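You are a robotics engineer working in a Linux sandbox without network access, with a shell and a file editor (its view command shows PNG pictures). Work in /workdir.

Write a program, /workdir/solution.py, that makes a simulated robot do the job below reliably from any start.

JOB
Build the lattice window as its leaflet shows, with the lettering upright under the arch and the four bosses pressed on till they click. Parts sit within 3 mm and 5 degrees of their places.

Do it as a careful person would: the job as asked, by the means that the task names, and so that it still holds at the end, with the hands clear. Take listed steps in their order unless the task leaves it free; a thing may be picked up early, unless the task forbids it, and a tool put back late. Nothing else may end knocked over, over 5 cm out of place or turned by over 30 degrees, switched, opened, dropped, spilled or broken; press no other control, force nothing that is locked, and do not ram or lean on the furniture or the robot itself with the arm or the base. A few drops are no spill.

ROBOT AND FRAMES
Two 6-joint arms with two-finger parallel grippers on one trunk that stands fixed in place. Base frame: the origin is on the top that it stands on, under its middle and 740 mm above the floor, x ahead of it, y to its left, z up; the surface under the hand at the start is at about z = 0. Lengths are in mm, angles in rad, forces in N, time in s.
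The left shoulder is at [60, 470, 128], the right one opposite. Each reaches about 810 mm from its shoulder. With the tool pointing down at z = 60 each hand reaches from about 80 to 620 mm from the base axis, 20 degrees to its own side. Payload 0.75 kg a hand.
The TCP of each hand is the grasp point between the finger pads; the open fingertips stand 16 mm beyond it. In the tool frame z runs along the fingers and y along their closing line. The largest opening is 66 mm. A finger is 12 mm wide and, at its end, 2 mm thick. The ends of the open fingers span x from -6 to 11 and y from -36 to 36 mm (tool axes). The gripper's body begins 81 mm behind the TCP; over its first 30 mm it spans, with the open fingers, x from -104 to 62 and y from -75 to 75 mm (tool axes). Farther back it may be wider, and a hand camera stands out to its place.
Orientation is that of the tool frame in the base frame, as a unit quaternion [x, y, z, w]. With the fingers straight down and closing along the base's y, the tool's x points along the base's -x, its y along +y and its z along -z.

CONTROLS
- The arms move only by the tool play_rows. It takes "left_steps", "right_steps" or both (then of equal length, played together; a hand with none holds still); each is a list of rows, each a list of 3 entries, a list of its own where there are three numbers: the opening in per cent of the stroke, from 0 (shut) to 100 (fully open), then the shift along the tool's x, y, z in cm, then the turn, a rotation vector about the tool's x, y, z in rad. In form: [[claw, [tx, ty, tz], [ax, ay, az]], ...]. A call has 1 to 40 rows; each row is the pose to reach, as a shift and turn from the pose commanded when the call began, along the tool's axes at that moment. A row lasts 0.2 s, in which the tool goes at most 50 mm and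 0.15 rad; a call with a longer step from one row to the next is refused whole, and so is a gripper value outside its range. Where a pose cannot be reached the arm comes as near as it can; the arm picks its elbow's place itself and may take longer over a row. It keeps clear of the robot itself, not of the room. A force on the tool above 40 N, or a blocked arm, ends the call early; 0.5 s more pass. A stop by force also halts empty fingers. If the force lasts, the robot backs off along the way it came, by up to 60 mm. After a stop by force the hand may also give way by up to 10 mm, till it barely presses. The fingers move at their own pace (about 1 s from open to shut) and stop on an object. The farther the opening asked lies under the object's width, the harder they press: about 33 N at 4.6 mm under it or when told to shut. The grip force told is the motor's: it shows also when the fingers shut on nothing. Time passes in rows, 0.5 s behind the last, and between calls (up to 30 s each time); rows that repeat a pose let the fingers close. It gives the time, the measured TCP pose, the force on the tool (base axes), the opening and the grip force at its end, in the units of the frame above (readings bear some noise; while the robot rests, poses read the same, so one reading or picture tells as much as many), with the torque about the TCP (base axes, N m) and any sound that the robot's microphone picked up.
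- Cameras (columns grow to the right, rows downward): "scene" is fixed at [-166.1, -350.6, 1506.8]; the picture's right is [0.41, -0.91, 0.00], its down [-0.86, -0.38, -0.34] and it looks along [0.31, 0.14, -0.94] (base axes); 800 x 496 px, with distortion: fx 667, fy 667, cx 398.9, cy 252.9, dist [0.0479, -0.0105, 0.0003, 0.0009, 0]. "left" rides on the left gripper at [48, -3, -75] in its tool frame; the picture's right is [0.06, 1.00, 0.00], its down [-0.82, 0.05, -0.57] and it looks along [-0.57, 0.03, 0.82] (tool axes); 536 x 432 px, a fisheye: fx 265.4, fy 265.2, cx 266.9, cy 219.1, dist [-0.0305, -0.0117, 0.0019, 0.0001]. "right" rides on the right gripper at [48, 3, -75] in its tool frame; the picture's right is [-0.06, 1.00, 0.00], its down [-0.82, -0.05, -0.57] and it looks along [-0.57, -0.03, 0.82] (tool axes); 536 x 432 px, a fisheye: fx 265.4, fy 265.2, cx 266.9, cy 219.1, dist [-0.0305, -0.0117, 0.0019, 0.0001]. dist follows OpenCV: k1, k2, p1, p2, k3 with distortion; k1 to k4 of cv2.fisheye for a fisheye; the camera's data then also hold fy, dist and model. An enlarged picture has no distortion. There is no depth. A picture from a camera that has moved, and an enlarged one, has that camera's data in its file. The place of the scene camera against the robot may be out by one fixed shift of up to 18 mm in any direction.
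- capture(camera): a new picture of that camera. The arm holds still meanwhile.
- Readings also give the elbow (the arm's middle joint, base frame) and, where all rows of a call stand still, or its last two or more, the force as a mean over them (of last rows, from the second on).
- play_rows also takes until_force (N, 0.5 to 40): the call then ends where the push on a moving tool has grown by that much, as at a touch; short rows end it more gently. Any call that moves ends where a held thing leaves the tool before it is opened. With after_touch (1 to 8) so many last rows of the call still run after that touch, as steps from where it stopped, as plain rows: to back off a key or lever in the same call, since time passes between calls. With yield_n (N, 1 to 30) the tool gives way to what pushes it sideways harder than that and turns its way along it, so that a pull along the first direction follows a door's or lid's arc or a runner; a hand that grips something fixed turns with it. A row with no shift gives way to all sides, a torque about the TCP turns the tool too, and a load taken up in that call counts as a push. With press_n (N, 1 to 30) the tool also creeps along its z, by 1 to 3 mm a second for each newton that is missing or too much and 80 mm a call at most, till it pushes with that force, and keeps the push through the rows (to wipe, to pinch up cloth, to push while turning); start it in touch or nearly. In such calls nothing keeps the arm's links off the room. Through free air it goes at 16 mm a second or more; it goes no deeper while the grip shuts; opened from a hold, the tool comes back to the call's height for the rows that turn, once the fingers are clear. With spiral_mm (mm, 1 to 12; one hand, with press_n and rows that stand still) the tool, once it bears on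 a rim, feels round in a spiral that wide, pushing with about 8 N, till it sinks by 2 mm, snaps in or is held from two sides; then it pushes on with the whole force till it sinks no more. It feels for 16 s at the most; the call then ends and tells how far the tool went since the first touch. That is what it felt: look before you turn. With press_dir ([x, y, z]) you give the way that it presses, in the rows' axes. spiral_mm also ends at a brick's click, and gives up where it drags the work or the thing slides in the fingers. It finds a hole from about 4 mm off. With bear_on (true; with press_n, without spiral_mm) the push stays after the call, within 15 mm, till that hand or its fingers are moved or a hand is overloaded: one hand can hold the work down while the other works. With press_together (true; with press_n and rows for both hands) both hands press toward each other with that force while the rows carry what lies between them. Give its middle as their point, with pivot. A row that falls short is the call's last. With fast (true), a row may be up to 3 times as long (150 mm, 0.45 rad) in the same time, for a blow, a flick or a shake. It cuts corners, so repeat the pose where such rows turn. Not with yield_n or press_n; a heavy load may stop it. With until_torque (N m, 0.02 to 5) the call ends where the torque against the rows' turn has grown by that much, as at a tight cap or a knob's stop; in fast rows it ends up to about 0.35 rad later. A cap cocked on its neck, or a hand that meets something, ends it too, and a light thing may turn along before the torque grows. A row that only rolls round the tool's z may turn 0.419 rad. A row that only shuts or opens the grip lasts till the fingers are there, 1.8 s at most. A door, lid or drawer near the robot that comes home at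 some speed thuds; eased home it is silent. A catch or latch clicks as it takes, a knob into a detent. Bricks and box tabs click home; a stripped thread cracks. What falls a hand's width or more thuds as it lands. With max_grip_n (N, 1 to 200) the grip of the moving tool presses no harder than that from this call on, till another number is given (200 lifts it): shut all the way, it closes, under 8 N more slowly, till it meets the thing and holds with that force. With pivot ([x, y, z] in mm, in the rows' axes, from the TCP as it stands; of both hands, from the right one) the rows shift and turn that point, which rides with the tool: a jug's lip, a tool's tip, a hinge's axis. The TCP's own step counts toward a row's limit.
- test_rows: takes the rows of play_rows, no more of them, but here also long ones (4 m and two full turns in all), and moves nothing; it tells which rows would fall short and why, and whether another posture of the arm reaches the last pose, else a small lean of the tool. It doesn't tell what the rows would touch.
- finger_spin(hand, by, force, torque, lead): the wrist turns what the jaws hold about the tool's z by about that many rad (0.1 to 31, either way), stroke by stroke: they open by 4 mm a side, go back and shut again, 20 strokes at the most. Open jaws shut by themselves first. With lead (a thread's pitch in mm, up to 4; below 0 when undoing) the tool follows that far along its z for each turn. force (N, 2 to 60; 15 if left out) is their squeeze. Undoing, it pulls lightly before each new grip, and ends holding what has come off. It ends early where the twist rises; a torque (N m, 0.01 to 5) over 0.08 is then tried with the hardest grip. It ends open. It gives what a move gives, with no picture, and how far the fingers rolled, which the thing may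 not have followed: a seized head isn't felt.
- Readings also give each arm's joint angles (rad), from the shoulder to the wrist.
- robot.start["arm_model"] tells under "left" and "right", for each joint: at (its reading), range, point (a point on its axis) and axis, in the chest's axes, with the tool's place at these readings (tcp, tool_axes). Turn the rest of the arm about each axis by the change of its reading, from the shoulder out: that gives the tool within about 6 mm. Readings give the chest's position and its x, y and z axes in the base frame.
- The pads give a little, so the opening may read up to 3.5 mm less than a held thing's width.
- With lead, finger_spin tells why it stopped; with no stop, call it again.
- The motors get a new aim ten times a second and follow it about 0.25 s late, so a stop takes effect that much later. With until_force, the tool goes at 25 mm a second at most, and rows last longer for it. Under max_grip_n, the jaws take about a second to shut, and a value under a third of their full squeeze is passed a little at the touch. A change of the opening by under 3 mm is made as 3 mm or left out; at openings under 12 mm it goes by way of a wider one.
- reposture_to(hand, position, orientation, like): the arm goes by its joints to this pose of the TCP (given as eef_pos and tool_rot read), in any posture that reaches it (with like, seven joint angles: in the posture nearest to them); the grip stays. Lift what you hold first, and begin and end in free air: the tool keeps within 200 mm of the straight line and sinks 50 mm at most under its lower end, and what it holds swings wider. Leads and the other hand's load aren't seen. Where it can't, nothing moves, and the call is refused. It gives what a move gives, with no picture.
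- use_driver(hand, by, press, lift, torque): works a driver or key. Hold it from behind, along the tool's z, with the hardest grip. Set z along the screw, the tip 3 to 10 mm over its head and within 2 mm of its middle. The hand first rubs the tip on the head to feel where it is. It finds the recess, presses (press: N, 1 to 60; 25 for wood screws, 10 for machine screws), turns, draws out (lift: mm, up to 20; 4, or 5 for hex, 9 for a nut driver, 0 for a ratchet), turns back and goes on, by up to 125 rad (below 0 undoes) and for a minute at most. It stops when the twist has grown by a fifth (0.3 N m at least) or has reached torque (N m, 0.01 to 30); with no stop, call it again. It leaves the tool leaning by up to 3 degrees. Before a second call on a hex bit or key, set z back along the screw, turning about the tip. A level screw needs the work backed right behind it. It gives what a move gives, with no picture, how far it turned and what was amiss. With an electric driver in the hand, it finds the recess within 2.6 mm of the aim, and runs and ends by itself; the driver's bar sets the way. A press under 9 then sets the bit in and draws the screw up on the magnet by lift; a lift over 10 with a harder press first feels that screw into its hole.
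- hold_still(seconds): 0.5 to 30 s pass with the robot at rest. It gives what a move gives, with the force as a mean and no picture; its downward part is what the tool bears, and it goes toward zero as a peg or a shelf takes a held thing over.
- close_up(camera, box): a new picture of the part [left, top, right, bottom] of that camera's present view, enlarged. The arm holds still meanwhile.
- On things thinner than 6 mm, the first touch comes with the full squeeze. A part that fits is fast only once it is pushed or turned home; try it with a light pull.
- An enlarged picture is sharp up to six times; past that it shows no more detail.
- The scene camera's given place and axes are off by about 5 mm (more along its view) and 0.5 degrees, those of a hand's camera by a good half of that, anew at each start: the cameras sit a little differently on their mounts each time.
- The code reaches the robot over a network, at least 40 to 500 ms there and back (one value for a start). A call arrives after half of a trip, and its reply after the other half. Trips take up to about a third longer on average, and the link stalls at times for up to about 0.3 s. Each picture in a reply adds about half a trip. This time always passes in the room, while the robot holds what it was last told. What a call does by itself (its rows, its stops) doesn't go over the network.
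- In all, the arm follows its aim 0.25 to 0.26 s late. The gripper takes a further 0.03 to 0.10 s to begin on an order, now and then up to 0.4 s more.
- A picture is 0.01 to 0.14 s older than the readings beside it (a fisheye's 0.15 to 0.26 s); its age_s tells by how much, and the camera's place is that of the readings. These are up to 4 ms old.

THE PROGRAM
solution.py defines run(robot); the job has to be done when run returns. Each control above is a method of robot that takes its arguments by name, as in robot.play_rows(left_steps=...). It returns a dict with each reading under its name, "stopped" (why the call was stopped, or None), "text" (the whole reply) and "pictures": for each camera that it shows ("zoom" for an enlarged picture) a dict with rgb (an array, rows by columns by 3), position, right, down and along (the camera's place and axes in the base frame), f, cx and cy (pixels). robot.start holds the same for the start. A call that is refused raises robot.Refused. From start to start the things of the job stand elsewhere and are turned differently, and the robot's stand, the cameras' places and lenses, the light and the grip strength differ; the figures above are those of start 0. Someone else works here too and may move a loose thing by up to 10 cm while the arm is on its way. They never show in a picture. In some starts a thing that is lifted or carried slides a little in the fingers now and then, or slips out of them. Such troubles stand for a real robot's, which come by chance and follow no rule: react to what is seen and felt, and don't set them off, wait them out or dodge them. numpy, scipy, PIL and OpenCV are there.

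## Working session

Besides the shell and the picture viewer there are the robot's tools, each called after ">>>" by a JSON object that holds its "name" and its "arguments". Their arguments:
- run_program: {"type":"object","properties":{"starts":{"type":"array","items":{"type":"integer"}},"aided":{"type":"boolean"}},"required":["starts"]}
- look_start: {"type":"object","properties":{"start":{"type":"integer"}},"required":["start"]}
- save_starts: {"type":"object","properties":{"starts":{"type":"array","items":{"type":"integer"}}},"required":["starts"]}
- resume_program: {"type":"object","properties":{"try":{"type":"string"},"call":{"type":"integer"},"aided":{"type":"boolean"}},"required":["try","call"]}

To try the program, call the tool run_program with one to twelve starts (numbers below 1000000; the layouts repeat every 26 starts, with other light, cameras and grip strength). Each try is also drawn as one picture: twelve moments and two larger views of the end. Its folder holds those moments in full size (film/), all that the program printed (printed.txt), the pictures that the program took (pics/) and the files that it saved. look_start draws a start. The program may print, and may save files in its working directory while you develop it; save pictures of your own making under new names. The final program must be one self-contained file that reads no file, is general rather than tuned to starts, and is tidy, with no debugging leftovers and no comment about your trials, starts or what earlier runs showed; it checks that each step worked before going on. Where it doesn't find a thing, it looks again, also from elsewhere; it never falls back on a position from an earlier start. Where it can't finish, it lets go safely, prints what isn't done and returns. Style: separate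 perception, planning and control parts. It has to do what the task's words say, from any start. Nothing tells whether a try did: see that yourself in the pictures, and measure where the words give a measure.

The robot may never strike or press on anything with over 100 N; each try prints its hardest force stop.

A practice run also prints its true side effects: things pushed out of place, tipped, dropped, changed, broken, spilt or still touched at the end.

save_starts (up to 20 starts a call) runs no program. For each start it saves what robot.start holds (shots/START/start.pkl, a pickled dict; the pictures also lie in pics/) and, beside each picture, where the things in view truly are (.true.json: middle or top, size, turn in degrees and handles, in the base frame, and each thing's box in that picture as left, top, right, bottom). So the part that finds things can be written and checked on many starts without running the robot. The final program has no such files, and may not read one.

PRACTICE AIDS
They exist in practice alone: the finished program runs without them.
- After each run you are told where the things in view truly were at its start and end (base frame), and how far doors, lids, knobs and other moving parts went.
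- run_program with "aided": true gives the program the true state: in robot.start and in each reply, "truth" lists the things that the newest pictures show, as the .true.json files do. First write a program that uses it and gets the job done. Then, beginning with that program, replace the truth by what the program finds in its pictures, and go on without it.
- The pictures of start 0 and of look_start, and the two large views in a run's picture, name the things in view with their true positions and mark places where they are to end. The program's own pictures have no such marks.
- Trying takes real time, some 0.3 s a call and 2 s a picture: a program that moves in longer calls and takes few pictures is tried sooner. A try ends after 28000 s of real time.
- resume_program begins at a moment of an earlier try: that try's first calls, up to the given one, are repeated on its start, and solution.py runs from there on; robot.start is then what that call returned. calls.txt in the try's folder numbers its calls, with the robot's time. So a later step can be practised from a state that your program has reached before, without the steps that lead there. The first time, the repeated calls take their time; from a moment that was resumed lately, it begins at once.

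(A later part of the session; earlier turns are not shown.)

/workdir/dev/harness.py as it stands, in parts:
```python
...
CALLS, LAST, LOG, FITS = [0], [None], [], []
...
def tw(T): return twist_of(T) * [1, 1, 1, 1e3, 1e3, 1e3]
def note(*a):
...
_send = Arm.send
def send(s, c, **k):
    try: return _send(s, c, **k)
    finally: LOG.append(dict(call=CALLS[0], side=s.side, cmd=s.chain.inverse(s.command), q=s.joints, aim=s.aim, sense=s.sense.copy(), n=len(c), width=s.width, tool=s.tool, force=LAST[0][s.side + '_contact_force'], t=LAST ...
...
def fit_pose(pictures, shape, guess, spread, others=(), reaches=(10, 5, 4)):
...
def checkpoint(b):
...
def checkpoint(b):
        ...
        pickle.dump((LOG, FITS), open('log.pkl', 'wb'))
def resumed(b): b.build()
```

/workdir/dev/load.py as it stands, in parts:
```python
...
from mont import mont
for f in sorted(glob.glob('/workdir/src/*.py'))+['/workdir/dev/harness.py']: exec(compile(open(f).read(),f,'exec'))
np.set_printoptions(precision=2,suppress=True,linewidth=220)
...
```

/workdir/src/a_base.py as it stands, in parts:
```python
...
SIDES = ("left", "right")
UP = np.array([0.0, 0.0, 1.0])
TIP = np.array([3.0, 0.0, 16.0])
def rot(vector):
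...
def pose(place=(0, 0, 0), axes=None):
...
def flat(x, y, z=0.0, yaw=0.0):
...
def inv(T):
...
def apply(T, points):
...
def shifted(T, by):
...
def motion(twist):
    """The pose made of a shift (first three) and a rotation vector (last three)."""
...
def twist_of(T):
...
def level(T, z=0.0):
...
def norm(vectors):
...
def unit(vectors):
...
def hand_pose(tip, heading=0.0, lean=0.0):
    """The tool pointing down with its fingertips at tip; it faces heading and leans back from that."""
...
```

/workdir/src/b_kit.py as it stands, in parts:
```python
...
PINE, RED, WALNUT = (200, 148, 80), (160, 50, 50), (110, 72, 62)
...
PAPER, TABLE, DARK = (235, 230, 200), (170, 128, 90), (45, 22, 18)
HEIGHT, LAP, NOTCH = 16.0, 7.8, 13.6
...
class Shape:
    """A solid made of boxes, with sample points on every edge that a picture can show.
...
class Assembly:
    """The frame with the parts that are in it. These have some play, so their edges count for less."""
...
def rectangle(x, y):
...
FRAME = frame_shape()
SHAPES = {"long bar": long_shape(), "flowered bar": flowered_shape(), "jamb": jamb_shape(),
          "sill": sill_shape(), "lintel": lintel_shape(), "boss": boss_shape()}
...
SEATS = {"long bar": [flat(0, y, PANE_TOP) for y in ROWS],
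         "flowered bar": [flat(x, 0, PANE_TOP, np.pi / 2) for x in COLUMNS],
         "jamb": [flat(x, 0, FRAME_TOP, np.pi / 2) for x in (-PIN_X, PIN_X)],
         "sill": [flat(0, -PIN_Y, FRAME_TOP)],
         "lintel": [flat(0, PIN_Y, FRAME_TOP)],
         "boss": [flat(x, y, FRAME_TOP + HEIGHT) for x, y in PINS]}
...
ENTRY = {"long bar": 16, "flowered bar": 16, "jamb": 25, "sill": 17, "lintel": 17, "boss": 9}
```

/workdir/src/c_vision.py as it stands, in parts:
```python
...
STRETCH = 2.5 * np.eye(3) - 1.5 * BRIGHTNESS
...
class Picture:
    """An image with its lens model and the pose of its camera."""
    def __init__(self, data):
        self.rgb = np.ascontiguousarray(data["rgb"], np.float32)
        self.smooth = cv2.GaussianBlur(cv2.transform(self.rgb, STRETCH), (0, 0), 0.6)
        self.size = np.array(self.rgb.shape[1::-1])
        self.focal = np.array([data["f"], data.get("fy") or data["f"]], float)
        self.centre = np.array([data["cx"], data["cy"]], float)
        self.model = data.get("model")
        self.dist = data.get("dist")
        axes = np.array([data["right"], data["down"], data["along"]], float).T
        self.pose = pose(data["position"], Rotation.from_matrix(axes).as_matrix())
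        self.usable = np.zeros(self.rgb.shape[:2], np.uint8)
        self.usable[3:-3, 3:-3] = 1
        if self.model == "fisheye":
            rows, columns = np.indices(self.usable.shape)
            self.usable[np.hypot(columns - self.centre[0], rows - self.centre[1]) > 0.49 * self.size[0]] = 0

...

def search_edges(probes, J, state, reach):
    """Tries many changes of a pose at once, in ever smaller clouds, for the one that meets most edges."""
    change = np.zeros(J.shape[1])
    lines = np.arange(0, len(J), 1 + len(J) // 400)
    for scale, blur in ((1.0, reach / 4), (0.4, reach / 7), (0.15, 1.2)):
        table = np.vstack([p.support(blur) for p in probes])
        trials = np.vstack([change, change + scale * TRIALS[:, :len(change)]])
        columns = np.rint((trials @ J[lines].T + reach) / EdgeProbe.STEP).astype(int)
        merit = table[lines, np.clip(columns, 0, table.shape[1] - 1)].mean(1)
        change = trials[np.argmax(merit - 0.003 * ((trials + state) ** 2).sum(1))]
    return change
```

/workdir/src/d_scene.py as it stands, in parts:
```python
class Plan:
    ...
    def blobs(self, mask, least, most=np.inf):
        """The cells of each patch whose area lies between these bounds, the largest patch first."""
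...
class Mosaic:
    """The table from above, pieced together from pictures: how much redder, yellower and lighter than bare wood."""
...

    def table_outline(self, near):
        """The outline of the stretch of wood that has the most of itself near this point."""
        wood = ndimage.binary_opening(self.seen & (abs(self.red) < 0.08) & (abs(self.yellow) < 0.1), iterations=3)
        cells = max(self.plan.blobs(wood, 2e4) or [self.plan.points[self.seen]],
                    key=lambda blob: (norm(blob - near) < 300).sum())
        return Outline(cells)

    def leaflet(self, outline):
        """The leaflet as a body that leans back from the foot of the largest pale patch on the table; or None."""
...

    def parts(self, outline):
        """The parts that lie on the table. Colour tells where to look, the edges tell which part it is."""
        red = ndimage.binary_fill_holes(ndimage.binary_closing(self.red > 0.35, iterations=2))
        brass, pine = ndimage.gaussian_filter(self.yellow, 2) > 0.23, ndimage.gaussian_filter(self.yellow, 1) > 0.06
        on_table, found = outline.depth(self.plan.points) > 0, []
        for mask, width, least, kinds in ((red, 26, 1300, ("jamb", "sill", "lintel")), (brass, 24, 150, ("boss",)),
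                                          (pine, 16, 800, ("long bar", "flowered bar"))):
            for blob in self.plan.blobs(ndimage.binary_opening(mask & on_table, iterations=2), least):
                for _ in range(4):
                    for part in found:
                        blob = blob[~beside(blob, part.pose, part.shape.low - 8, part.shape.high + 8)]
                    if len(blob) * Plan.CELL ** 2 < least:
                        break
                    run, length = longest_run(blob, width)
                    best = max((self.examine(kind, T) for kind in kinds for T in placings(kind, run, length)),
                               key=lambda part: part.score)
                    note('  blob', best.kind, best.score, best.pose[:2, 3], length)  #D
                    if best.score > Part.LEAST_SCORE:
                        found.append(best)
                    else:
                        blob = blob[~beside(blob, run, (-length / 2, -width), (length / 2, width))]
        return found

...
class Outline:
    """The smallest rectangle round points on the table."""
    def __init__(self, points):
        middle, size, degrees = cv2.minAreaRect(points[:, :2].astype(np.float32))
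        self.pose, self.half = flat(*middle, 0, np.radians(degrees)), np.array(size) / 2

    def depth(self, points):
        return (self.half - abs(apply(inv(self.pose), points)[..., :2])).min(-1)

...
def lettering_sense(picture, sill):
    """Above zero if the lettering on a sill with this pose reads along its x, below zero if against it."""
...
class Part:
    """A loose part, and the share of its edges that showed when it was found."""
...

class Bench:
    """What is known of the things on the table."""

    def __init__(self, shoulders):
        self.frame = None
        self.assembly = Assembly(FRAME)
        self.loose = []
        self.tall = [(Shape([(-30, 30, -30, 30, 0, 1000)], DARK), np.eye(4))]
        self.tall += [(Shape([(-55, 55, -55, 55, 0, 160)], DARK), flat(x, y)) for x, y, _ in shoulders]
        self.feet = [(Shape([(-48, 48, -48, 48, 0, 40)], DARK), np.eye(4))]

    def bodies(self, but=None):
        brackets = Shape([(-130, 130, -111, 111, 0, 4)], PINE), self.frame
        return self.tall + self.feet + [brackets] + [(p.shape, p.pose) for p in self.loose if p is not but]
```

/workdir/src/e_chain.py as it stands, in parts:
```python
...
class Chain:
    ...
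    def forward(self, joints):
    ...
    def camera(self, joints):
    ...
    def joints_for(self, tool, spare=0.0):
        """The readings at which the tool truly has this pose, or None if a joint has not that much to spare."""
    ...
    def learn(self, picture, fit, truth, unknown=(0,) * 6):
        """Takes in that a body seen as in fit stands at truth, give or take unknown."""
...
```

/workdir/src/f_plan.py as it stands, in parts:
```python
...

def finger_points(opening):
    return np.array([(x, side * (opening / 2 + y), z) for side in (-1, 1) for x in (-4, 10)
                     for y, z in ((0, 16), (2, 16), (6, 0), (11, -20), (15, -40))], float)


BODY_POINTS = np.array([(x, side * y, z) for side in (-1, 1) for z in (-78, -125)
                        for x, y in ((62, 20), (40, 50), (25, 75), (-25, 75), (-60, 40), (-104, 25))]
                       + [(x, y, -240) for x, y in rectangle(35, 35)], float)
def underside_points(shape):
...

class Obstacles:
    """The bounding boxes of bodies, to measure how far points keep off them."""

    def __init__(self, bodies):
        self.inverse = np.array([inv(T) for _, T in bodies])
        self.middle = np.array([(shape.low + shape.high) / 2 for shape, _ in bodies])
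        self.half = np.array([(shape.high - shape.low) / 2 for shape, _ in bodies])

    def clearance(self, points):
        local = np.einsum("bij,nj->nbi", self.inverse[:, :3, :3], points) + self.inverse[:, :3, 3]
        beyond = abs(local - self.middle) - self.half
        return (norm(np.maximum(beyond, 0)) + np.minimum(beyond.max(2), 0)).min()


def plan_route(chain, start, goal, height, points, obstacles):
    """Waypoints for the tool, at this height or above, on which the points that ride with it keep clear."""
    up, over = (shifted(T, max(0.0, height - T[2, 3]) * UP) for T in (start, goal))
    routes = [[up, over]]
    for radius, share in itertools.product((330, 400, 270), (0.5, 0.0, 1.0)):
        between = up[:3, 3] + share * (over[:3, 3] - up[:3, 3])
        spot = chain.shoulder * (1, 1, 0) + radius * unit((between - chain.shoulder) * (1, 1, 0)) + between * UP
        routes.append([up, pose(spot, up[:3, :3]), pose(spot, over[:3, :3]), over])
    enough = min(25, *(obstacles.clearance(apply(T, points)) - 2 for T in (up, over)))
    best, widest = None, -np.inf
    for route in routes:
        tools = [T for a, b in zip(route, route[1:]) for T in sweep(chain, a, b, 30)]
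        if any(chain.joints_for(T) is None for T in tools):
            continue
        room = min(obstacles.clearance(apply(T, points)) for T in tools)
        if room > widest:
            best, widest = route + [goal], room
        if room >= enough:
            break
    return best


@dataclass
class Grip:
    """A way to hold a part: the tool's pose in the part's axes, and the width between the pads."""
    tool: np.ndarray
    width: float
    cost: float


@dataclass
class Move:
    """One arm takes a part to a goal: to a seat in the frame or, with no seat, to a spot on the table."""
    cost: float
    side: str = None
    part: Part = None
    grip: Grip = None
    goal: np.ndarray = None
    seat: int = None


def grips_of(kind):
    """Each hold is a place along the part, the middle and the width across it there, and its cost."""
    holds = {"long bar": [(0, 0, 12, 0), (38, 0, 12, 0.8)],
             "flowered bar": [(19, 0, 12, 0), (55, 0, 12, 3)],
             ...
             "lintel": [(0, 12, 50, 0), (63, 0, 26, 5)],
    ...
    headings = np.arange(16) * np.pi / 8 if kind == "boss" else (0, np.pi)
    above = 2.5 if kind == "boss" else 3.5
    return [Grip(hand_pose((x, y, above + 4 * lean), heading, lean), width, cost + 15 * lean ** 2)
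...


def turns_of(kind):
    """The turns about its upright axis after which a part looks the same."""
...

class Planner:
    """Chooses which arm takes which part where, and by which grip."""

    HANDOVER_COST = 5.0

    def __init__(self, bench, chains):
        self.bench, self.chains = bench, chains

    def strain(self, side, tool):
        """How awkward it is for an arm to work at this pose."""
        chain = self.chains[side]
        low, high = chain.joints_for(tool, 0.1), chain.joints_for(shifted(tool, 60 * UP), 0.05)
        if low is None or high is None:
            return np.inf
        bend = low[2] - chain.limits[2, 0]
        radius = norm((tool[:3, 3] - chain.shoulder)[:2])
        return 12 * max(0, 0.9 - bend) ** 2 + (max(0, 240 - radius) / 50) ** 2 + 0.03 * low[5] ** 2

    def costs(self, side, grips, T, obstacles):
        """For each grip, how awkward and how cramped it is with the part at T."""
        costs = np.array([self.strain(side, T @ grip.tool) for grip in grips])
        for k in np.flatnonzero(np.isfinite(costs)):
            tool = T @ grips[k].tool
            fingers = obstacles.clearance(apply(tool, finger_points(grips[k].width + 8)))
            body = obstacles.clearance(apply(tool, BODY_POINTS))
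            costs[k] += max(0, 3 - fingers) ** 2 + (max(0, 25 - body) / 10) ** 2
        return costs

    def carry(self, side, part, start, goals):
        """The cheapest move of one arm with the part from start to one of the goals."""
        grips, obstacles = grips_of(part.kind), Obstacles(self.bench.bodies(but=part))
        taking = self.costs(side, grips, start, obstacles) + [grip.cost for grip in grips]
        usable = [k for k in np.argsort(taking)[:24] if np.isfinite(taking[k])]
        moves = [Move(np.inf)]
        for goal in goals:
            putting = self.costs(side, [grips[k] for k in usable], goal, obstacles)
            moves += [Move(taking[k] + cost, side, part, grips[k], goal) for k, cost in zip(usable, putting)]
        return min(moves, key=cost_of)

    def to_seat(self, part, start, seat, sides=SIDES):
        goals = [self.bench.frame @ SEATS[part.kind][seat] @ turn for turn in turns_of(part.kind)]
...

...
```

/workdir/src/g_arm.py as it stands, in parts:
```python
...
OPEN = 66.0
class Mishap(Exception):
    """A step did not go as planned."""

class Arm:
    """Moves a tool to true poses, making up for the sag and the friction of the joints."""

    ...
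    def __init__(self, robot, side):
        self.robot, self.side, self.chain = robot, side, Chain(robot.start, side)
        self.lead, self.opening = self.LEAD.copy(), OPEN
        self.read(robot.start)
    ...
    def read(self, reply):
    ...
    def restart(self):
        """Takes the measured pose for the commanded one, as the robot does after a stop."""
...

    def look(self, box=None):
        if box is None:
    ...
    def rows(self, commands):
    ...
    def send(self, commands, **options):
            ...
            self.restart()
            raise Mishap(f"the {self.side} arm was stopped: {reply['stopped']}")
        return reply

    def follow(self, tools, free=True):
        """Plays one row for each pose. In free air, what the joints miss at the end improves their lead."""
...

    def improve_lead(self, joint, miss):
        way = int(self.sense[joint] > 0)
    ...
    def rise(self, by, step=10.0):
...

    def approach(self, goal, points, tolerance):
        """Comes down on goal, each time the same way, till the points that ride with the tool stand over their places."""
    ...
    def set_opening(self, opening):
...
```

```bash
cd /workdir; python3 - <<'E'
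p='src/d_scene.py';s=open(p).read()
s=s[:s.index('class Bench:')]+'''class Bench:
    """What is known of the things on the table."""

    TRUNK, TRUNK_FOOT = Shape([(-30, 30, -30, 30, 0, 1000)], DARK), Shape([(-48, 48, -48, 48, 0, 40)], DARK)
    ARM_BASE = Shape([(-55, 55, -55, 55, 0, 160)], DARK)
    ARM_FOOT = Shape([(-100, 100, -50, 50, 0, 15), (-50, 50, -100, 100, 0, 15), (-75, 75, -75, 75, 0, 15)], DARK)
    BRACKETS = Shape([(x - 16, x + 16, y - 16, y + 16, 0, 8) for x, y in rectangle(114, 95)], PINE)

    def __init__(self, shoulders):
        self.shoulders = shoulders
        self.trunk_offset = -np.mean(shoulders, axis=0)
        self.frame = self.outline = self.leaflet = None
        self.assembly = Assembly(FRAME)
        self.loose = []
        self.empty = {kind: list(range(len(seats))) for kind, seats in SEATS.items()}

    def robot_bodies(self, trunk, arm):
        middle = np.mean(self.shoulders, axis=0) + self.trunk_offset
        return [(trunk, flat(*middle[:2]))] + [(arm, flat(x, y)) for x, y, _ in self.shoulders]

    def tall(self):
        """What stands in the way of a hand that travels over the parts."""
        return self.robot_bodies(self.TRUNK, self.ARM_BASE) + ([self.leaflet] if self.leaflet else [])

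    def work(self):
        return self.assembly.bodies(self.frame)

    def fixtures(self):
        feet = self.robot_bodies(self.TRUNK_FOOT, self.ARM_FOOT)
        return self.tall() + feet + self.work() + [(self.BRACKETS, self.frame)]

    def bodies(self, but=None):
        return self.fixtures() + [(part.shape, part.pose) for part in self.loose if part is not but]

    def stock(self, kind):
        return [part for part in self.loose if part.kind == kind]

    def lacking(self):
        """The kinds of which fewer parts are known than there are seats to fill."""
        return [kind for kind, seats in self.empty.items() if len(self.stock(kind)) < len(seats)]

    def take_stock(self, pictures):
        if self.leaflet is None:
            mosaic = Mosaic(pictures, self.fixtures())
            self.outline = mosaic.table_outline(self.frame[:3, 3], self.outline)
            self.leaflet = mosaic.leaflet(self.outline)
        found = Mosaic(pictures, self.fixtures()).parts(self.outline, [kind for kind in SEATS if self.empty[kind]])
        self.loose = found + [old for old in self.loose if all(norm((old.pose - new.pose)[:2, 3]) > 15 for new in found)]


'''
s=s.replace('''    def table_outline(self, near):
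        """The outline of the stretch of wood that has the most of itself near this point."""''','''    def table_outline(self, near, earlier):
        """The outline of the stretch of wood round this point, together with what was seen of it earlier."""''')
s=s.replace("        return Outline(cells)","        return Outline(np.vstack([cells, earlier.corners]) if earlier else cells)")
s=s.replace('''np.array(size) / 2

''','''np.array(size) / 2
        self.corners = apply(self.pose, [(x, y, 0) for x, y in rectangle(*self.half)])

''')
s=s.replace("def parts(self, outline):","def parts(self, outline, wanted):")
s=s.replace('''            for blob in self.plan.blobs(ndimage.binary_opening(mask & on_table, iterations=2), least):
                for _ in range(4):
''','''            kinds = [kind for kind in kinds if kind in wanted]
            for blob in self.plan.blobs(ndimage.binary_opening(mask & on_table, iterations=2), least):
                for _ in range(4 if kinds else 0):
''')
open(p,'w').write(s)

p='src/c_vision.py';s=open(p).read()
s=s.replace('''        self.rgb = np.ascontiguousarray(data["rgb"], np.float32)
        self.smooth = cv2.GaussianBlur(cv2.transform(self.rgb, STRETCH), (0, 0), 0.6)
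''','''        self.rgb = np.ascontiguousarray(data["rgb"], np.float32)
        self.smooth = cv2.GaussianBlur(cv2.transform(self.rgb, STRETCH), (0, 0), 0.6)
''')
open(p,'w').write(s)

p='src/f_plan.py';s=open(p).read()
a=s.index('def finger_points');b=s.index('BODY_POINTS =')
s=s[:a]+'''def finger_points(opening):
    return np.array([(x, side * (opening / 2 + y), TIP[2] - rise) for side in (-1, 1) for rise in (0, 12, 24, 38, 56)
                     for x in (-3 - 0.22 * rise, 9 + 0.25 * rise) for y in (0, 2 + 0.24 * rise)])


'''+s[b:]
a=s.index('class Obstacles');b=s.index('def plan_route')
s=s[:a]+'''class Obstacles:
    """The hulls of bodies, to measure how far points keep off them."""

    def __init__(self, bodies):
        inverse = np.array([inv(T) for shape, T in bodies for _ in shape.hull])
        boxes = np.vstack([shape.hull for shape, _ in bodies])
        self.axes = inverse[:, :3, :3].reshape(-1, 3).T
        self.offset, self.half = inverse[:, :3, 3] - boxes.mean(2), np.ptp(boxes, axis=2) / 2

    def clearance(self, points, dimensions=3):
        """The least distance, below zero inside a hull; in two dimensions, as seen from above."""
        beyond = (abs((points @ self.axes).reshape(len(points), -1, 3) + self.offset) - self.half)[..., :dimensions]
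        deepest = beyond.max(2).min()
        return deepest if deepest < 0 else norm(np.maximum(beyond, 0)).min()


'''+s[b:]
s=s.replace("above = 2.5 if kind == \"boss\" else 3.5","above = 3.2 if kind == \"boss\" else 4.5")
s=s[:s.index('class Planner:')]+'''class Planner:
    """Chooses which arm takes which part where, and by which grip."""

    HANDOVER_COST = 5.0

    def __init__(self, bench, chains):
        self.bench, self.chains = bench, chains
        self.failures = []

    def avoid(self, side, tool):
        """Notes that work at this pose went wrong, so that other grips come first."""
        self.failures.append((side, inv(tool)))

    def strain(self, side, tool):
        """How awkward it is for an arm to work at this pose."""
        chain = self.chains[side]
        radius = norm((tool[:3, 3] - chain.shoulder)[:2])
        low = chain.joints_for(tool, 0.1) if radius < 750 else None
        if low is None or chain.joints_for(shifted(tool, 75 * UP), 0.03) is None:
            return np.inf
        bend = low[2] - chain.limits[2, 0]
        failures = sum(hand == side and norm(twist_of(T @ tool) * (1, 1, 1, 80, 80, 80)) < 15
                       for hand, T in self.failures)
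        return 12 * max(0, 0.9 - bend) ** 2 + (max(0, 240 - radius) / 40) ** 3 + 0.03 * low[5] ** 2 + 3 * failures

    def costs(self, side, grips, T, obstacles):
        """For each grip, how awkward and how cramped it is with the part at T."""
        costs = np.array([self.strain(side, T @ grip.tool) for grip in grips])
        for k in np.flatnonzero(np.isfinite(costs)):
            tool = T @ grips[k].tool
            fingers = obstacles.clearance(apply(tool, finger_points(grips[k].width + 8)))
            body = obstacles.clearance(apply(tool, BODY_POINTS))
            costs[k] += max(0, 3 - fingers) ** 2 + 0.02 * max(0, 10 - fingers) + (max(0, 25 - body) / 10) ** 2
        return costs

    def carry(self, side, part, start, goals, grips=None):
        """The cheapest move of one arm with the part from start to one of the goals."""
        grips, obstacles = grips or grips_of(part.kind), Obstacles(self.bench.bodies(but=part))
        taking = self.costs(side, grips, start, obstacles) + [grip.cost for grip in grips]
        usable = [k for k in np.argsort(taking)[:96 // max(4, len(goals))] if np.isfinite(taking[k])]
        moves = [Move(np.inf)]
        for goal in goals:
            putting = self.costs(side, [grips[k] for k in usable], goal, obstacles)
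            moves += [Move(taking[k] + cost, side, part, grips[k], goal) for k, cost in zip(usable, putting)]
        return min(moves, key=cost_of)

    def to_seat(self, part, start, seat, sides=SIDES):
        goals = [self.bench.frame @ SEATS[part.kind][seat] @ turn for turn in turns_of(part.kind)]
        return replace(min((self.carry(side, part, start, goals) for side in sides), key=cost_of), seat=seat)

    def free_spots(self, part, middle):
        """Poses on the table round middle where the part has room and leaves room for the window, the best first."""
        window = [(SHAPES[kind], self.bench.frame @ SEATS[kind][0]) for kind in ("sill", "lintel")]
        obstacles = Obstacles(self.bench.bodies(but=part) + (window if part.kind == "boss" else []))
        points, spots = underside_points(part.shape), []
        yaws = [0] if part.kind == "boss" else np.pi / 2 + np.array([0, -0.3, 0.3, -0.7, 0.7, np.pi / 2])
        for x, y, yaw in itertools.product(range(-80, 261, 10), range(-120, 121, 20), yaws):
            for half in range(2 if len(turns_of(part.kind)) == 1 else 1):
                T = flat(middle[0] + x, middle[1] + y, 0, yaw + half * np.pi)
                room = min(obstacles.clearance(apply(T, points), 2), self.bench.outline.depth(apply(T, points)).min())
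                if room > 7:
                    spots.append(((max(0, 25 - room) / 10) ** 2, abs(y) / 40 + max(x / 500, -1 - x / 20), T))
        spots.sort(key=lambda spot: spot[0] + spot[1])
        return [(cost, T) for cost, _, T in spots]

    def handover(self, part, seat):
        """The move that lays the part where the other arm can take it on to its seat."""
        best = Move(np.inf)
        for k, (cost, spot) in enumerate(self.free_spots(part, np.mean(self.bench.shoulders, 0) + (90, 0, 0))[:120]):
            if k >= 12 and best.cost < self.HANDOVER_COST + k / 5:
                break
            for giver, taker in (SIDES, SIDES[::-1]):
                first = self.carry(giver, part, part.pose, [spot @ turn for turn in turns_of(part.kind)])
                if first.cost < best.cost:
                    total = self.HANDOVER_COST + cost + first.cost + self.to_seat(part, spot, seat, [taker]).cost
                    best = min(best, replace(first, cost=total), key=cost_of)
        return best

    def aside(self, part, sides=SIDES, grips=None):
        """The move that lays the part on a free spot within easy reach."""
        moves = [Move(np.inf)]
        for side in sides:
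            for cost, spot in self.free_spots(part, self.chains[side].shoulder * (1, 0.6, 0) + (200, 0, 0))[:20]:
                move = self.carry(side, part, part.pose, [spot @ turn for turn in turns_of(part.kind)], grips)
                moves.append(replace(move, cost=move.cost + cost))
        return min(moves, key=cost_of)

    def buried_by(self, move):
        """The loose parts that the fingers would no longer get at once this part overhangs the frame."""
        before, after = Obstacles(self.bench.work()), Obstacles([(move.part.shape, move.goal)])
        outlines = [(part, apply(part.pose, underside_points(part.shape))) for part in self.bench.loose]
        return [part for part, points in outlines if part is not move.part
                and after.clearance(points, 2) < min(10, before.clearance(points, 2) - 3)]

    def next_move(self, kind):
        """Shares the parts of this kind out among the empty seats, and gives the easiest of those moves."""
        parts, seats = self.bench.stock(kind), self.bench.empty[kind]
        moves = [[self.to_seat(part, part.pose, seat) for seat in seats] for part in parts]
        table = np.minimum([[move.cost for move in row] for row in moves], 2 * self.HANDOVER_COST)
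        for i, j in sorted(zip(*linear_sum_assignment(table)), key=table.__getitem__):
            move = moves[i][j]
            if move.cost > self.HANDOVER_COST:
                move = min(move, self.handover(parts[i], seats[j]), key=cost_of)
            if np.isfinite(move.cost):
                first = (self.aside(part) for part in self.buried_by(move) if move.seat is not None)
                return next((aside for aside in first if np.isfinite(aside.cost)), move)
        return None


def cost_of(move):
    return move.cost


'''
s=s.replace("[:96 // max(4, len(goals))]","[:24]")
open(p,'w').write(s)

p='src/g_arm.py';s=open(p).read()
a=s.index('    def send(');b=s.index('    def improve_lead')
s=s[:a]+'''    def send(self, commands):
        try:
            reply = self.robot.play_rows(**self.rows(commands))
        except self.robot.Refused as refusal:
            raise Mishap(f"a move of the {self.side} arm was refused: {refusal}") from None
        self.read(reply)
        self.command = commands[-1]
        self.heard += str(reply.get("heard", ""))
        if reply["stopped"]:
            self.restart()
            raise Mishap(f"the {self.side} arm was stopped: {reply['stopped']}")

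    def play(self, commands):
        """Sends rows in calls that turn by less than half a turn. Close to the robot's body it tests them first."""
        while commands:
            turns = [norm(twist_of(inv(self.command) @ T)[3:]) for T in commands[:40]]
            count = next((k for k, turn in enumerate(turns) if turn > 2.9), len(turns))
            call, commands = commands[:count], commands[count:]
            places = np.array([T[:2, 3] for T in call])
            if min(norm(places).min(), norm(places - self.chain.shoulder[:2]).min()) < 200:
                if "fall short" in self.robot.test_rows(**self.rows(call))["text"]:
                    self.aim = self.joints
                    raise Mishap(f"the {self.side} arm would meet the robot's body")
            self.send(call)

    def present_lead(self):
        return self.lead.mean(0) + self.sense * (self.lead[1] - self.lead[0]) / 2

    def follow(self, tools, free=True):
        """Plays one row for each pose. In free air, what the joints miss at the end improves their lead."""
        path = [self.chain.joints_for(tool, -0.04) for tool in tools]
        if any(joints is None for joints in path):
            raise Mishap(f"the {self.side} arm does not reach")
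        commands, travel = [self.command], np.zeros(6)
        for joints in path:
            self.sense = np.clip(self.sense + (joints - self.aim) / 0.002, -1, 1)
            travel += abs(joints - self.aim)
            self.aim = joints
            last = commands[-1]
            step = twist_of(inv(last) @ self.chain.forward(joints + self.present_lead()))
            count = 1 + int(max(norm(step[:3]) / 48, norm(step[3:]) / 0.145))
            commands += [last @ motion(step * (k + 1) / count) for k in range(count)]
        self.play(commands[1:])
        if free and abs(self.aim - self.joints).max() > 0.07:
            self.aim, self.command = self.joints, self.chain.forward(self.joints + self.present_lead())
            raise Mishap(f"the {self.side} arm fell short")
        for k in np.flatnonzero(free & (abs(self.sense) > 0.8) & (travel > 0.008)):
            self.improve_lead(k, 0.65 * (self.aim - self.joints)[k])

'''+s[b:]
s=s.replace("self.lead, self.opening = self.LEAD.copy(), OPEN","self.lead, self.opening, self.heard = self.LEAD.copy(), OPEN, \"\"")
open(p,'w').write(s)
E
cat > src/h_job.py <<'E'
class Crew:
    """Both arms, of which one works while the other waits over its own side of the table."""

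    def __init__(self, robot):
        self.arms = {side: Arm(robot, side) for side in SIDES}
        self.bench = Bench([arm.chain.shoulder for arm in self.arms.values()])
        self.working = None

    def use(self, side):
        if self.working not in (None, self.arms[side]):
            self.park(self.working)
        self.working = self.arms[side]
        return self.working

    def park(self, arm):
        self.travel(arm, hand_pose(arm.chain.shoulder + (260, 0, 80)))

    def travel(self, arm, goal):
        points, height, step = np.vstack([BODY_POINTS, finger_points(OPEN)]), 95, 38
        if arm.load:
            points, height, step = np.vstack([points, arm.load.points]), 85, 28
        route = plan_route(arm.chain, arm.target, goal, height, points, Obstacles(self.bench.tall()))
        if route is None:
            raise Mishap(f"the {arm.side} arm finds no way")
        arm.move(*route, step=step)

    def can_view(self, arm, tool):
        points = apply(tool, np.vstack([BODY_POINTS, finger_points(OPEN)]))
        return arm.chain.joints_for(tool, 0.12) is not None and Obstacles(self.bench.tall()).clearance(points) > 35


# ======================================================================================
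# The job
# ======================================================================================

NEAR_VIEW = [110, 0, 426, 316]


class Scout:
    """Takes the cameras to where they can see the frame and the parts."""

    # Views of the frame from which an arm learns its errors: turn and lean of the hand, height of its tips.
    FRAME_VIEWS = ((0, 0, 170), (0.8, 0.1, 130), (1.7, 0, 100), (2.6, 0, 130), (1.2, 0.4, 90), (0, 0.45, 80),
                   (0, -0.15, 100), (-0.9, 0, 150), (-1.7, 0.3, 90), (-2.6, 0, 100))
    # Views of the table: bearing from the shoulder towards the robot's middle, distance, turn of the hand.
    TOURS = (((1.3, 430, 0), (0.75, 450, 0), (0.1, 450, 0), (-0.6, 300, 0), (0.3, 240, 0), (1.25, 240, 0)),
             ((1.4, 240, 1.4), (0.6, 240, 1.4), (-0.3, 240, 1.4), (-1.2, 260, 0), (-0.5, 470, 0), (0.4, 470, 0.8),
              (1.0, 470, -0.8), (1.6, 330, 0)))

    def __init__(self, robot, crew):
        self.robot, self.crew, self.bench = robot, crew, crew.bench

    def tour(self, side, views):
        """Yields a picture from high above the table for each of the views that the arm can take up."""
        arm = self.crew.use(side)
        arm.opening, inward = OPEN, -np.sign(arm.chain.shoulder[1])
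        for bearing, distance, turn in views:
            for nearer in range(0, 200, 40):
                spot = arm.chain.shoulder * (1, 1, 0) + rot(inward * bearing * UP) @ (max(distance - nearer, 240), 0, 200)
                view = hand_pose(spot, inward * (bearing + turn))
                if self.crew.can_view(arm, view):
                    self.crew.travel(arm, view)
                    yield arm.look()
                    break

    def find_frame(self):
        frame = find_frame(Picture(self.robot.capture(camera="scene")["pictures"]["scene"]))
        pictures = (picture for side in SIDES for picture in self.tour(side, ((1.0, 380, 0), (0.6, 280, 0))))
        while frame is None:
            picture = next(pictures, None)
            if picture is None:
                raise Mishap("the window frame is nowhere to be seen")
            frame = find_frame(picture, 2.0)
        self.bench.frame = frame

    def sight_frame(self, arm, picture, others=(), slack=0.5):
        """Where a hand's picture shows the frame. The arm learns from that."""
        doubt = arm.chain.doubt(picture.joints, self.bench.frame) + np.diag([slack] * 3 + [slack / 200] * 3) ** 2
        reaches = (40, 20, 10, 5, 4) if np.trace(doubt) > 10 else (10, 5, 4)
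        fit = fit_pose([picture], self.bench.assembly, self.bench.frame, np.linalg.cholesky(doubt), others, reaches)
        note('  frame', fit.score, fit.count, tw(inv(self.bench.frame) @ fit.pose))  #D
        if fit.score < 0.45 or fit.count < 30:
            return self.bench.frame
        arm.chain.learn(picture, fit, self.bench.frame)
        return fit.pose

    def calibrate(self, arm):
        """Looks at the frame from many sides, and gives the pictures."""
        towards = (self.bench.frame[:3, 3] - arm.chain.shoulder) * (1, 1, 0)
        bearing, pictures = np.arctan2(towards[1], towards[0]), []
        for turn, lean, height in self.FRAME_VIEWS:
            for back in range(0, 200, 20):
                view = hand_pose(self.bench.frame[:3, 3] - back * unit(towards) + height * UP, bearing + turn, lean)
                if self.crew.can_view(arm, view):
                    self.crew.travel(arm, view)
                    pictures.append(arm.look())
                    self.sight_frame(arm, pictures[-1], slack=2)
                    break
        if len(arm.chain.sightings) < 4:
            raise Mishap(f"the {arm.side} camera does not make out the frame")
        for picture in pictures:
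            picture.pose = arm.chain.camera(picture.joints)
        return pictures

    def explore(self):
        for arm in self.crew.arms.values():
            self.crew.park(arm)
        self.find_frame()
        pictures = []
        for side in SIDES[::-1]:
            pictures += self.calibrate(self.crew.use(side))[::3]
            pictures += self.tour(side, self.TOURS[0])
        self.bench.shoulders = [apply(arm.chain.base, arm.chain.shoulder) for arm in self.crew.arms.values()]
        self.bench.take_stock(pictures)
        if self.bench.lacking() or self.bench.leaflet is None:
            self.search(self.TOURS[1], pictures)

    def search(self, views, pictures=()):
        self.bench.take_stock(list(pictures) + [picture for side in SIDES for picture in self.tour(side, views)])

    def look_round(self, spot):
        """Finds the parts near this spot anew."""
        arm = min(self.crew.arms.values(), key=lambda arm: norm(spot - arm.chain.shoulder))
        x, y, _ = spot - arm.chain.shoulder
        bearing = -np.sign(arm.chain.shoulder[1]) * np.arctan2(y, x)
        views = [(bearing, min(np.hypot(x, y), 490), turn) for turn in (-1.3, 0, 1.3)]
        pictures = list(self.tour(arm.side, views))
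        if pictures:
            self.bench.take_stock(pictures)


class Builder:
    """Takes the parts to their seats one by one, checks each step, and tries again where one failed."""

    PATIENCE = 8

    def __init__(self, robot):
        self.robot = robot  #D
        self.crew = Crew(robot)
        self.bench, self.scout = self.crew.bench, Scout(robot, self.crew)
        self.planner = Planner(self.bench, {side: arm.chain for side, arm in self.crew.arms.items()})

    def relocate(self, arm, part, slack):
        """Finds a part on the table anew, close to where it is believed to lie."""
        picture = arm.look()
        spread = [slack, slack, min(slack, 2), 0.004, 0.004, slack / 200]
        fit = fit_along([picture], part.shape, part.pose, spread, self.bench.work(),
                        (30, 15, 5, 4) if slack > 2 else (10, 5, 4), (0, -2 * slack, 2 * slack))
        note('  part', fit.score, fit.count, tw(inv(part.pose) @ fit.pose))  #D
        if fit.score < Part.LEAST_SCORE:
            raise Mishap(f"the {part.kind} is not where it was")
        if part.kind != "boss":
            arm.chain.learn(picture, fit, level(fit.pose), (100, 100, 0.3, 0.02, 0.002, 1))
        part.pose = level(fit.pose)
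        if part.kind == "sill":
            note('  lettering', lettering_sense(picture, fit.pose))  #D
            part.pose = part.pose @ flat(0, 0, 0, 0 if lettering_sense(picture, fit.pose) > 0 else np.pi)

    def sight_load(self, arm, picture, others=()):
        """Finds the held part anew. It may have slid along the pads or turned between them."""
        load, fits = arm.load, []
        to_tip = inv(load.pose) @ pose(TIP - 5 * UP)
        for slack, reaches, shifts in ((1, (20, 10, 5, 4), (0,)), (3, (45, 20, 10, 5, 4), (0, -8, 8))):
            spread = np.array([twist_of(to_tip @ motion(step) @ inv(to_tip)) for step in
                               np.diag([1.5 * slack, 0.6, slack, 0.01, 0.03 * slack, 0.008])]).T
            fits.append(fit_along([picture], load.part.shape, arm.tool @ load.pose, spread, others, reaches, shifts))
        fit = fits[fits[1].score > fits[0].score + 0.03]
        note('  held', fits[0].score, fits[1].score, fit.count, tw(inv(arm.tool @ load.pose) @ fit.pose))  #D
        if fit.score < 0.35:
            raise Mishap(f"the {load.part.kind} does not show between the fingers")
        load.pose = inv(arm.tool) @ fit.pose

    def inspect(self, arm, part, grip):
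        """Looks at a part from above its grip. Tells whether it still lies as was planned for."""
        planned, arm.opening = part.pose, OPEN
        self.crew.travel(arm, shifted(planned @ grip.tool, 70 * UP))
        self.relocate(arm, part, 6)
        return norm(twist_of(inv(planned) @ part.pose) * (1, 1, 1, 100, 100, 100)) < 12

    def pick(self, arm, part, grip):
        obstacles = Obstacles(self.bench.bodies(but=part))
        arm.opening = max((grip.width + play for play in (14, 11, 8, 6)), key=lambda opening:
                          min(2.5, obstacles.clearance(apply(part.pose @ grip.tool, finger_points(opening)))))
        tolerance = (arm.opening - grip.width) / 8
        for _ in range(3):
            arm.approach(shifted(part.pose @ grip.tool, 20 * UP), finger_points(grip.width), tolerance)
            self.relocate(arm, part, 1.5)
            if norm((part.pose @ grip.tool - arm.tool)[:2, 3]) < tolerance + 0.5:
                break
        arm.lower((arm.tool - part.pose @ grip.tool)[2, 3], 6)
        note('  at grip', tw(inv(part.pose @ grip.tool) @ arm.tool))  #D
        if (arm.tool - part.pose @ grip.tool)[2, 3] > 5:
            raise Mishap(f"the fingers do not get down beside the {part.kind}")
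        arm.set_opening(0)
        note('  width', arm.width, tw(inv(part.pose @ grip.tool) @ arm.tool))  #D
        if not -4.5 < arm.width - grip.width < 3:
            raise Mishap(f"the fingers missed the {part.kind}")
        arm.load = Load(part, inv(grip.tool), arm.width)
        arm.rise(22, 6)
        self.sight_load(arm, arm.look(NEAR_VIEW))

    def lay_down(self, arm, goal):
        load = arm.load
        self.crew.travel(arm, load.tool_for(goal, 30))
        with suppress(Mishap):
            self.sight_load(arm, arm.look(NEAR_VIEW))
        arm.approach(load.tool_for(goal, 20), load.points, 3)
        arm.lower(arm.height_over(goal) + 0.5, 4)
        if arm.height_over(goal) > 6:
            raise Mishap(f"something lies under the {load.part.kind}")
        load.part.pose = level(arm.tool @ load.pose)
        arm.release()

    def lower_into(self, arm, seat):
        """Aligns the held part over its seat by eye, and feels whether it goes in. Gives the seat as it was seen."""
        load, kind = arm.load, arm.load.part.kind
        goal, entry = self.bench.frame @ seat, ENTRY[kind]
        self.crew.travel(arm, load.tool_for(goal, entry + 30))
        self.sight_load(arm, arm.look(), self.bench.work())
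        for x, y in ((0, 0), (0, 0), (0.5, 0.3), (-0.5, -0.3), (-0.5, 0.4), (0.5, -0.4), (0, 0)):
            arm.approach(load.tool_for(goal, entry + 4), load.points, 1.5)
            goal = self.scout.sight_frame(arm, arm.look(), [(load.part.shape, arm.tool @ load.pose)]) @ seat
            self.sight_load(arm, arm.look(NEAR_VIEW), self.bench.work())
            arm.approach(load.tool_for(goal @ flat(x, y), entry + 3), load.points, 0.45)
            note('  hover', tw(inv(goal) @ arm.tool @ load.pose))  #D
            arm.lower(arm.height_over(goal) - entry + 5.5, 3)
            note('  peck', tw(inv(goal) @ arm.tool @ load.pose))  #D
            if arm.height_over(goal) < entry - 2.5:
                arm.lower(entry - 2.5, 4)
                note('  down', tw(inv(goal) @ arm.tool @ load.pose))  #D
                if arm.height_over(goal) < (5 if kind == "boss" else 2):
                    return goal
            arm.look()  #D
            arm.move(load.tool_for(goal, entry + 10), step=5)
        raise Mishap(f"the {kind} does not go in")

    def press(self, arm, goal):
        """Presses a boss down with the shut fingertips, harder and harder till it clicks."""
        touch = shifted(arm.target, goal[:3, 3] + HEIGHT * UP - apply(arm.target, TIP))
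        arm.set_opening(0)
        arm.approach(shifted(touch, 6 * UP), TIP[None], 0.7)
        with suppress(Mishap):
            while not arm.clicked() and (touch - arm.target)[2, 3] < 30:
                arm.lower(3, 3)
                note('  press', apply(arm.tool, TIP) - apply(touch, TIP), LAST[0][arm.side + '_contact_force'])  #D
        arm.move(shifted(touch, 12 * UP), step=6)

    def sight_seated(self, arm, part, seat):
        """How a part lies against its seat, or None if it does not show there."""
        arm.opening = OPEN
        arm.rise(35, 15)
        picture = arm.look()
        frame = self.scout.sight_frame(arm, picture, [(part.shape, self.bench.frame @ seat)])
        fit = fit_pose([picture], part.shape, frame @ seat, [1, 1, 3, 0.005, 0.02, 0.01],
                       self.bench.assembly.bodies(frame), (15, 8, 4, 4))
        note(' SEATED', fit.score, fit.count, tw(inv(frame @ seat) @ fit.pose))  #D
        return inv(frame @ seat) @ fit.pose if fit.score > 0.4 else None

    def insert(self, arm, move):
        part, seat, arm.heard = move.part, inv(self.bench.frame) @ move.goal, ""
        part.pose = self.lower_into(arm, seat)
        arm.release()
        if part.kind == "boss" and not arm.clicked():
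            self.press(arm, part.pose)
        miss = self.sight_seated(arm, part, seat)
        if miss is None:
            raise Mishap(f"the {part.kind} does not show in its seat")
        self.bench.assembly.members.append((part.shape, seat @ level(miss)))
        self.bench.loose.remove(part)
        self.bench.empty[part.kind].remove(move.seat)

    def perform(self, move):
        arm = self.crew.use(move.side)
        if not self.inspect(arm, move.part, move.grip):
            return
        self.pick(arm, move.part, move.grip)
        if move.seat is None:
            self.lay_down(arm, move.goal)
        else:
            self.insert(arm, move)

    def free_hand(self, arm):
        """Lays down what the hand still holds, and draws it back."""
        if arm.holds():
            part = arm.load.part
            move = self.planner.aside(part, [arm.side], [Grip(inv(arm.load.pose), arm.width, 0)])
            self.lay_down(arm, part.pose if move.goal is None else move.goal)
        elif arm.tool[2, 3] < 80 or arm.load:
            arm.release()

    def recover(self, move):
        """After a mishap: frees the hand, and finds out where the part is now."""
        arm, part = self.crew.arms[move.side], move.part
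        self.planner.avoid(move.side, (move.goal if arm.holds() else part.pose) @ move.grip.tool)
        if arm.load and not arm.holds():
            part.pose = level(arm.tool @ arm.load.pose)
            arm.look()  #D
        self.free_hand(arm)
        self.bench.loose.remove(part)
        self.scout.look_round(part.pose[:3, 3])

    def fill_next_seat(self, kind):
        count, failures = len(self.bench.empty[kind]), 0
        for _ in range(4 * self.PATIENCE):
            checkpoint(self)  #D
            if kind in self.bench.lacking():
                self.scout.search(sum(Scout.TOURS, ()))
            move = self.planner.next_move(kind) if self.bench.stock(kind) else None
            if move is None:
                raise Mishap(f"no {kind} lies within reach")
            note('MOVE', move.part.kind, move.side, move.cost, 'seat', move.seat, 'from', move.part.pose[:2, 3], 'to', move.goal[:2, 3], 'grip', apply(move.grip.tool, TIP)[0], np.arccos(-move.grip.tool[2, 2]))  #D
            try:
                self.perform(move)
            except Mishap as mishap:
                note('MISHAP', mishap)  #D
                print(f"Trying again, since {mishap}.")
                failures += 1
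                self.recover(move)
            if len(self.bench.empty[kind]) < count:
                return
            if failures == self.PATIENCE:
                break
        raise Mishap(f"too many tries with a {kind} failed")

    def build(self):
        for kind, seats in self.bench.empty.items():
            while seats:
                self.fill_next_seat(kind)

    def stand_back(self):
        for arm in self.crew.arms.values():
            with suppress(Mishap):
                self.free_hand(arm)
                self.crew.park(arm)


def run(robot):
    builder = Builder(robot)
    try:
        builder.scout.explore()
        builder.build()
        print("The window is built.")
    except Mishap as mishap:
        left = ", ".join(f"{len(seats)} x {kind}" for kind, seats in builder.bench.empty.items() if seats)
        print(f"The window is not finished, since {mishap}. Not in place: {left}.")
    finally:
        builder.stand_back()
E
python3 - <<'E'
p='/workdir/src/g_arm.py';s=open(p).read()
s=s.replace('''class Arm:
''','''@dataclass
class Load:
    """A part between the fingers: its pose in the tool's axes, and the opening at which they hold it."""
    part: Part
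    pose: np.ndarray
    width: float

    @property
    def points(self):
        return apply(self.pose, underside_points(self.part.shape))

    def tool_for(self, goal, above):
        """The tool's pose at which the part hangs so far above goal."""
        return shifted(goal, above * UP) @ inv(self.pose)


class Arm:
''')
s=s.replace('self.lead, self.opening, self.heard = self.LEAD.copy(), OPEN, ""','self.lead, self.opening, self.load, self.heard = self.LEAD.copy(), OPEN, None, ""')
s=s.replace('''    def look(self''','''    def holds(self):
        return self.load is not None and self.width > 0.4 * self.load.width

    def height_over(self, goal):
        """How far the held part is above goal."""
        return (self.tool @ self.load.pose - goal)[2, 3]

    def clicked(self):
        return "snap" in self.heard or "click" in self.heard

    def look(self''')
s=s.replace('''            raise Mishap(f"the {self.side} arm was stopped: {reply['stopped']}")
''','''            raise Mishap(f"the {self.side} arm was stopped: {reply['stopped']}")
        if self.load and not self.holds():
            raise Mishap(f"the {self.load.part.kind} slipped out of the fingers")
''')
s=s.replace('''    def approach(self''','''    def lower(self, by, step):
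        """Goes straight down, where the hand or its load may meet something."""
        self.move(shifted(self.target, -by * UP), step=step, free=False)

    def approach(self''')
s=s.rstrip()+'''

    def release(self):
        """Stops bearing down, opens the fingers a little and draws them up."""
        self.load = None
        self.lower(min(0.0, (self.target - self.tool)[2, 3]), 10)
        self.set_opening(max(self.opening, self.width + 10))
        self.rise(25, 6)


'''
open(p,'w').write(s)
p='/workdir/src/c_vision.py';s=open(p).read()
s=s.replace('''def search_edges(''','''def fit_along(pictures, shape, guess, spread, others, reaches, shifts):
    """The best of the fits that begin at these shifts along a part, where its long edges tell nothing."""
    fits = [fit_pose(pictures, shape, guess @ flat(shift, 0), spread, others, reaches) for shift in shifts]
    return max(fits, key=lambda fit: fit.score + (0.02 if fit is fits[0] else 0))


def search_edges(''')
open(p,'w').write(s)
p='/workdir/src/h_job.py';s=open(p).read()
s=s.replace("fit = fits[fits[1].score > fits[0].score + 0.03]","fit = fits[1] if fits[1].score > fits[0].score + 0.03 else fits[0]")
open(p,'w').write(s)
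p='/workdir/dev/harness.py';s=open(p).read()
s=s.replace("def resumed(b): b.build()","def resumed(b):\n    try: b.build()\n    finally: b.stand_back()")
open(p,'w').write(s)
E
cat dev/t6.py
```

```text
from load import *
for s in map(int,sys.argv[1:]):
    b=Builder(Fake(s));aid(b);t=time.time();out=[]
    if b.bench.frame is None:b.bench.frame=flat(320,-100,0,-np.pi/2)
    for kind,seats in b.empty.items():
        while seats:
            m=b.planner.next_move([p for p in b.bench.loose if p.kind==kind],seats)
            if m is None: out.append(kind+' NONE');break
            out.append(f"{kind[:2]}{m.side[0].upper()}{'>' if m.seat is None else ''}{m.cost:.0f}"+(f"(o{abs(apply(m.grip.tool,TIP)[0]):.0f},l{np.arccos(-m.grip.tool[2,2]):.2f})" if m.grip.cost>1.5 else ''))
            if m.seat is None:m.part.pose=m.goal
            else:b.bench.loose.remove(m.part);seats.remove(m.seat)
            if len(out)>30:break
    print(s,len(out),f'{time.time()-t:.0f}s',' '.join(out),flush=True)
```

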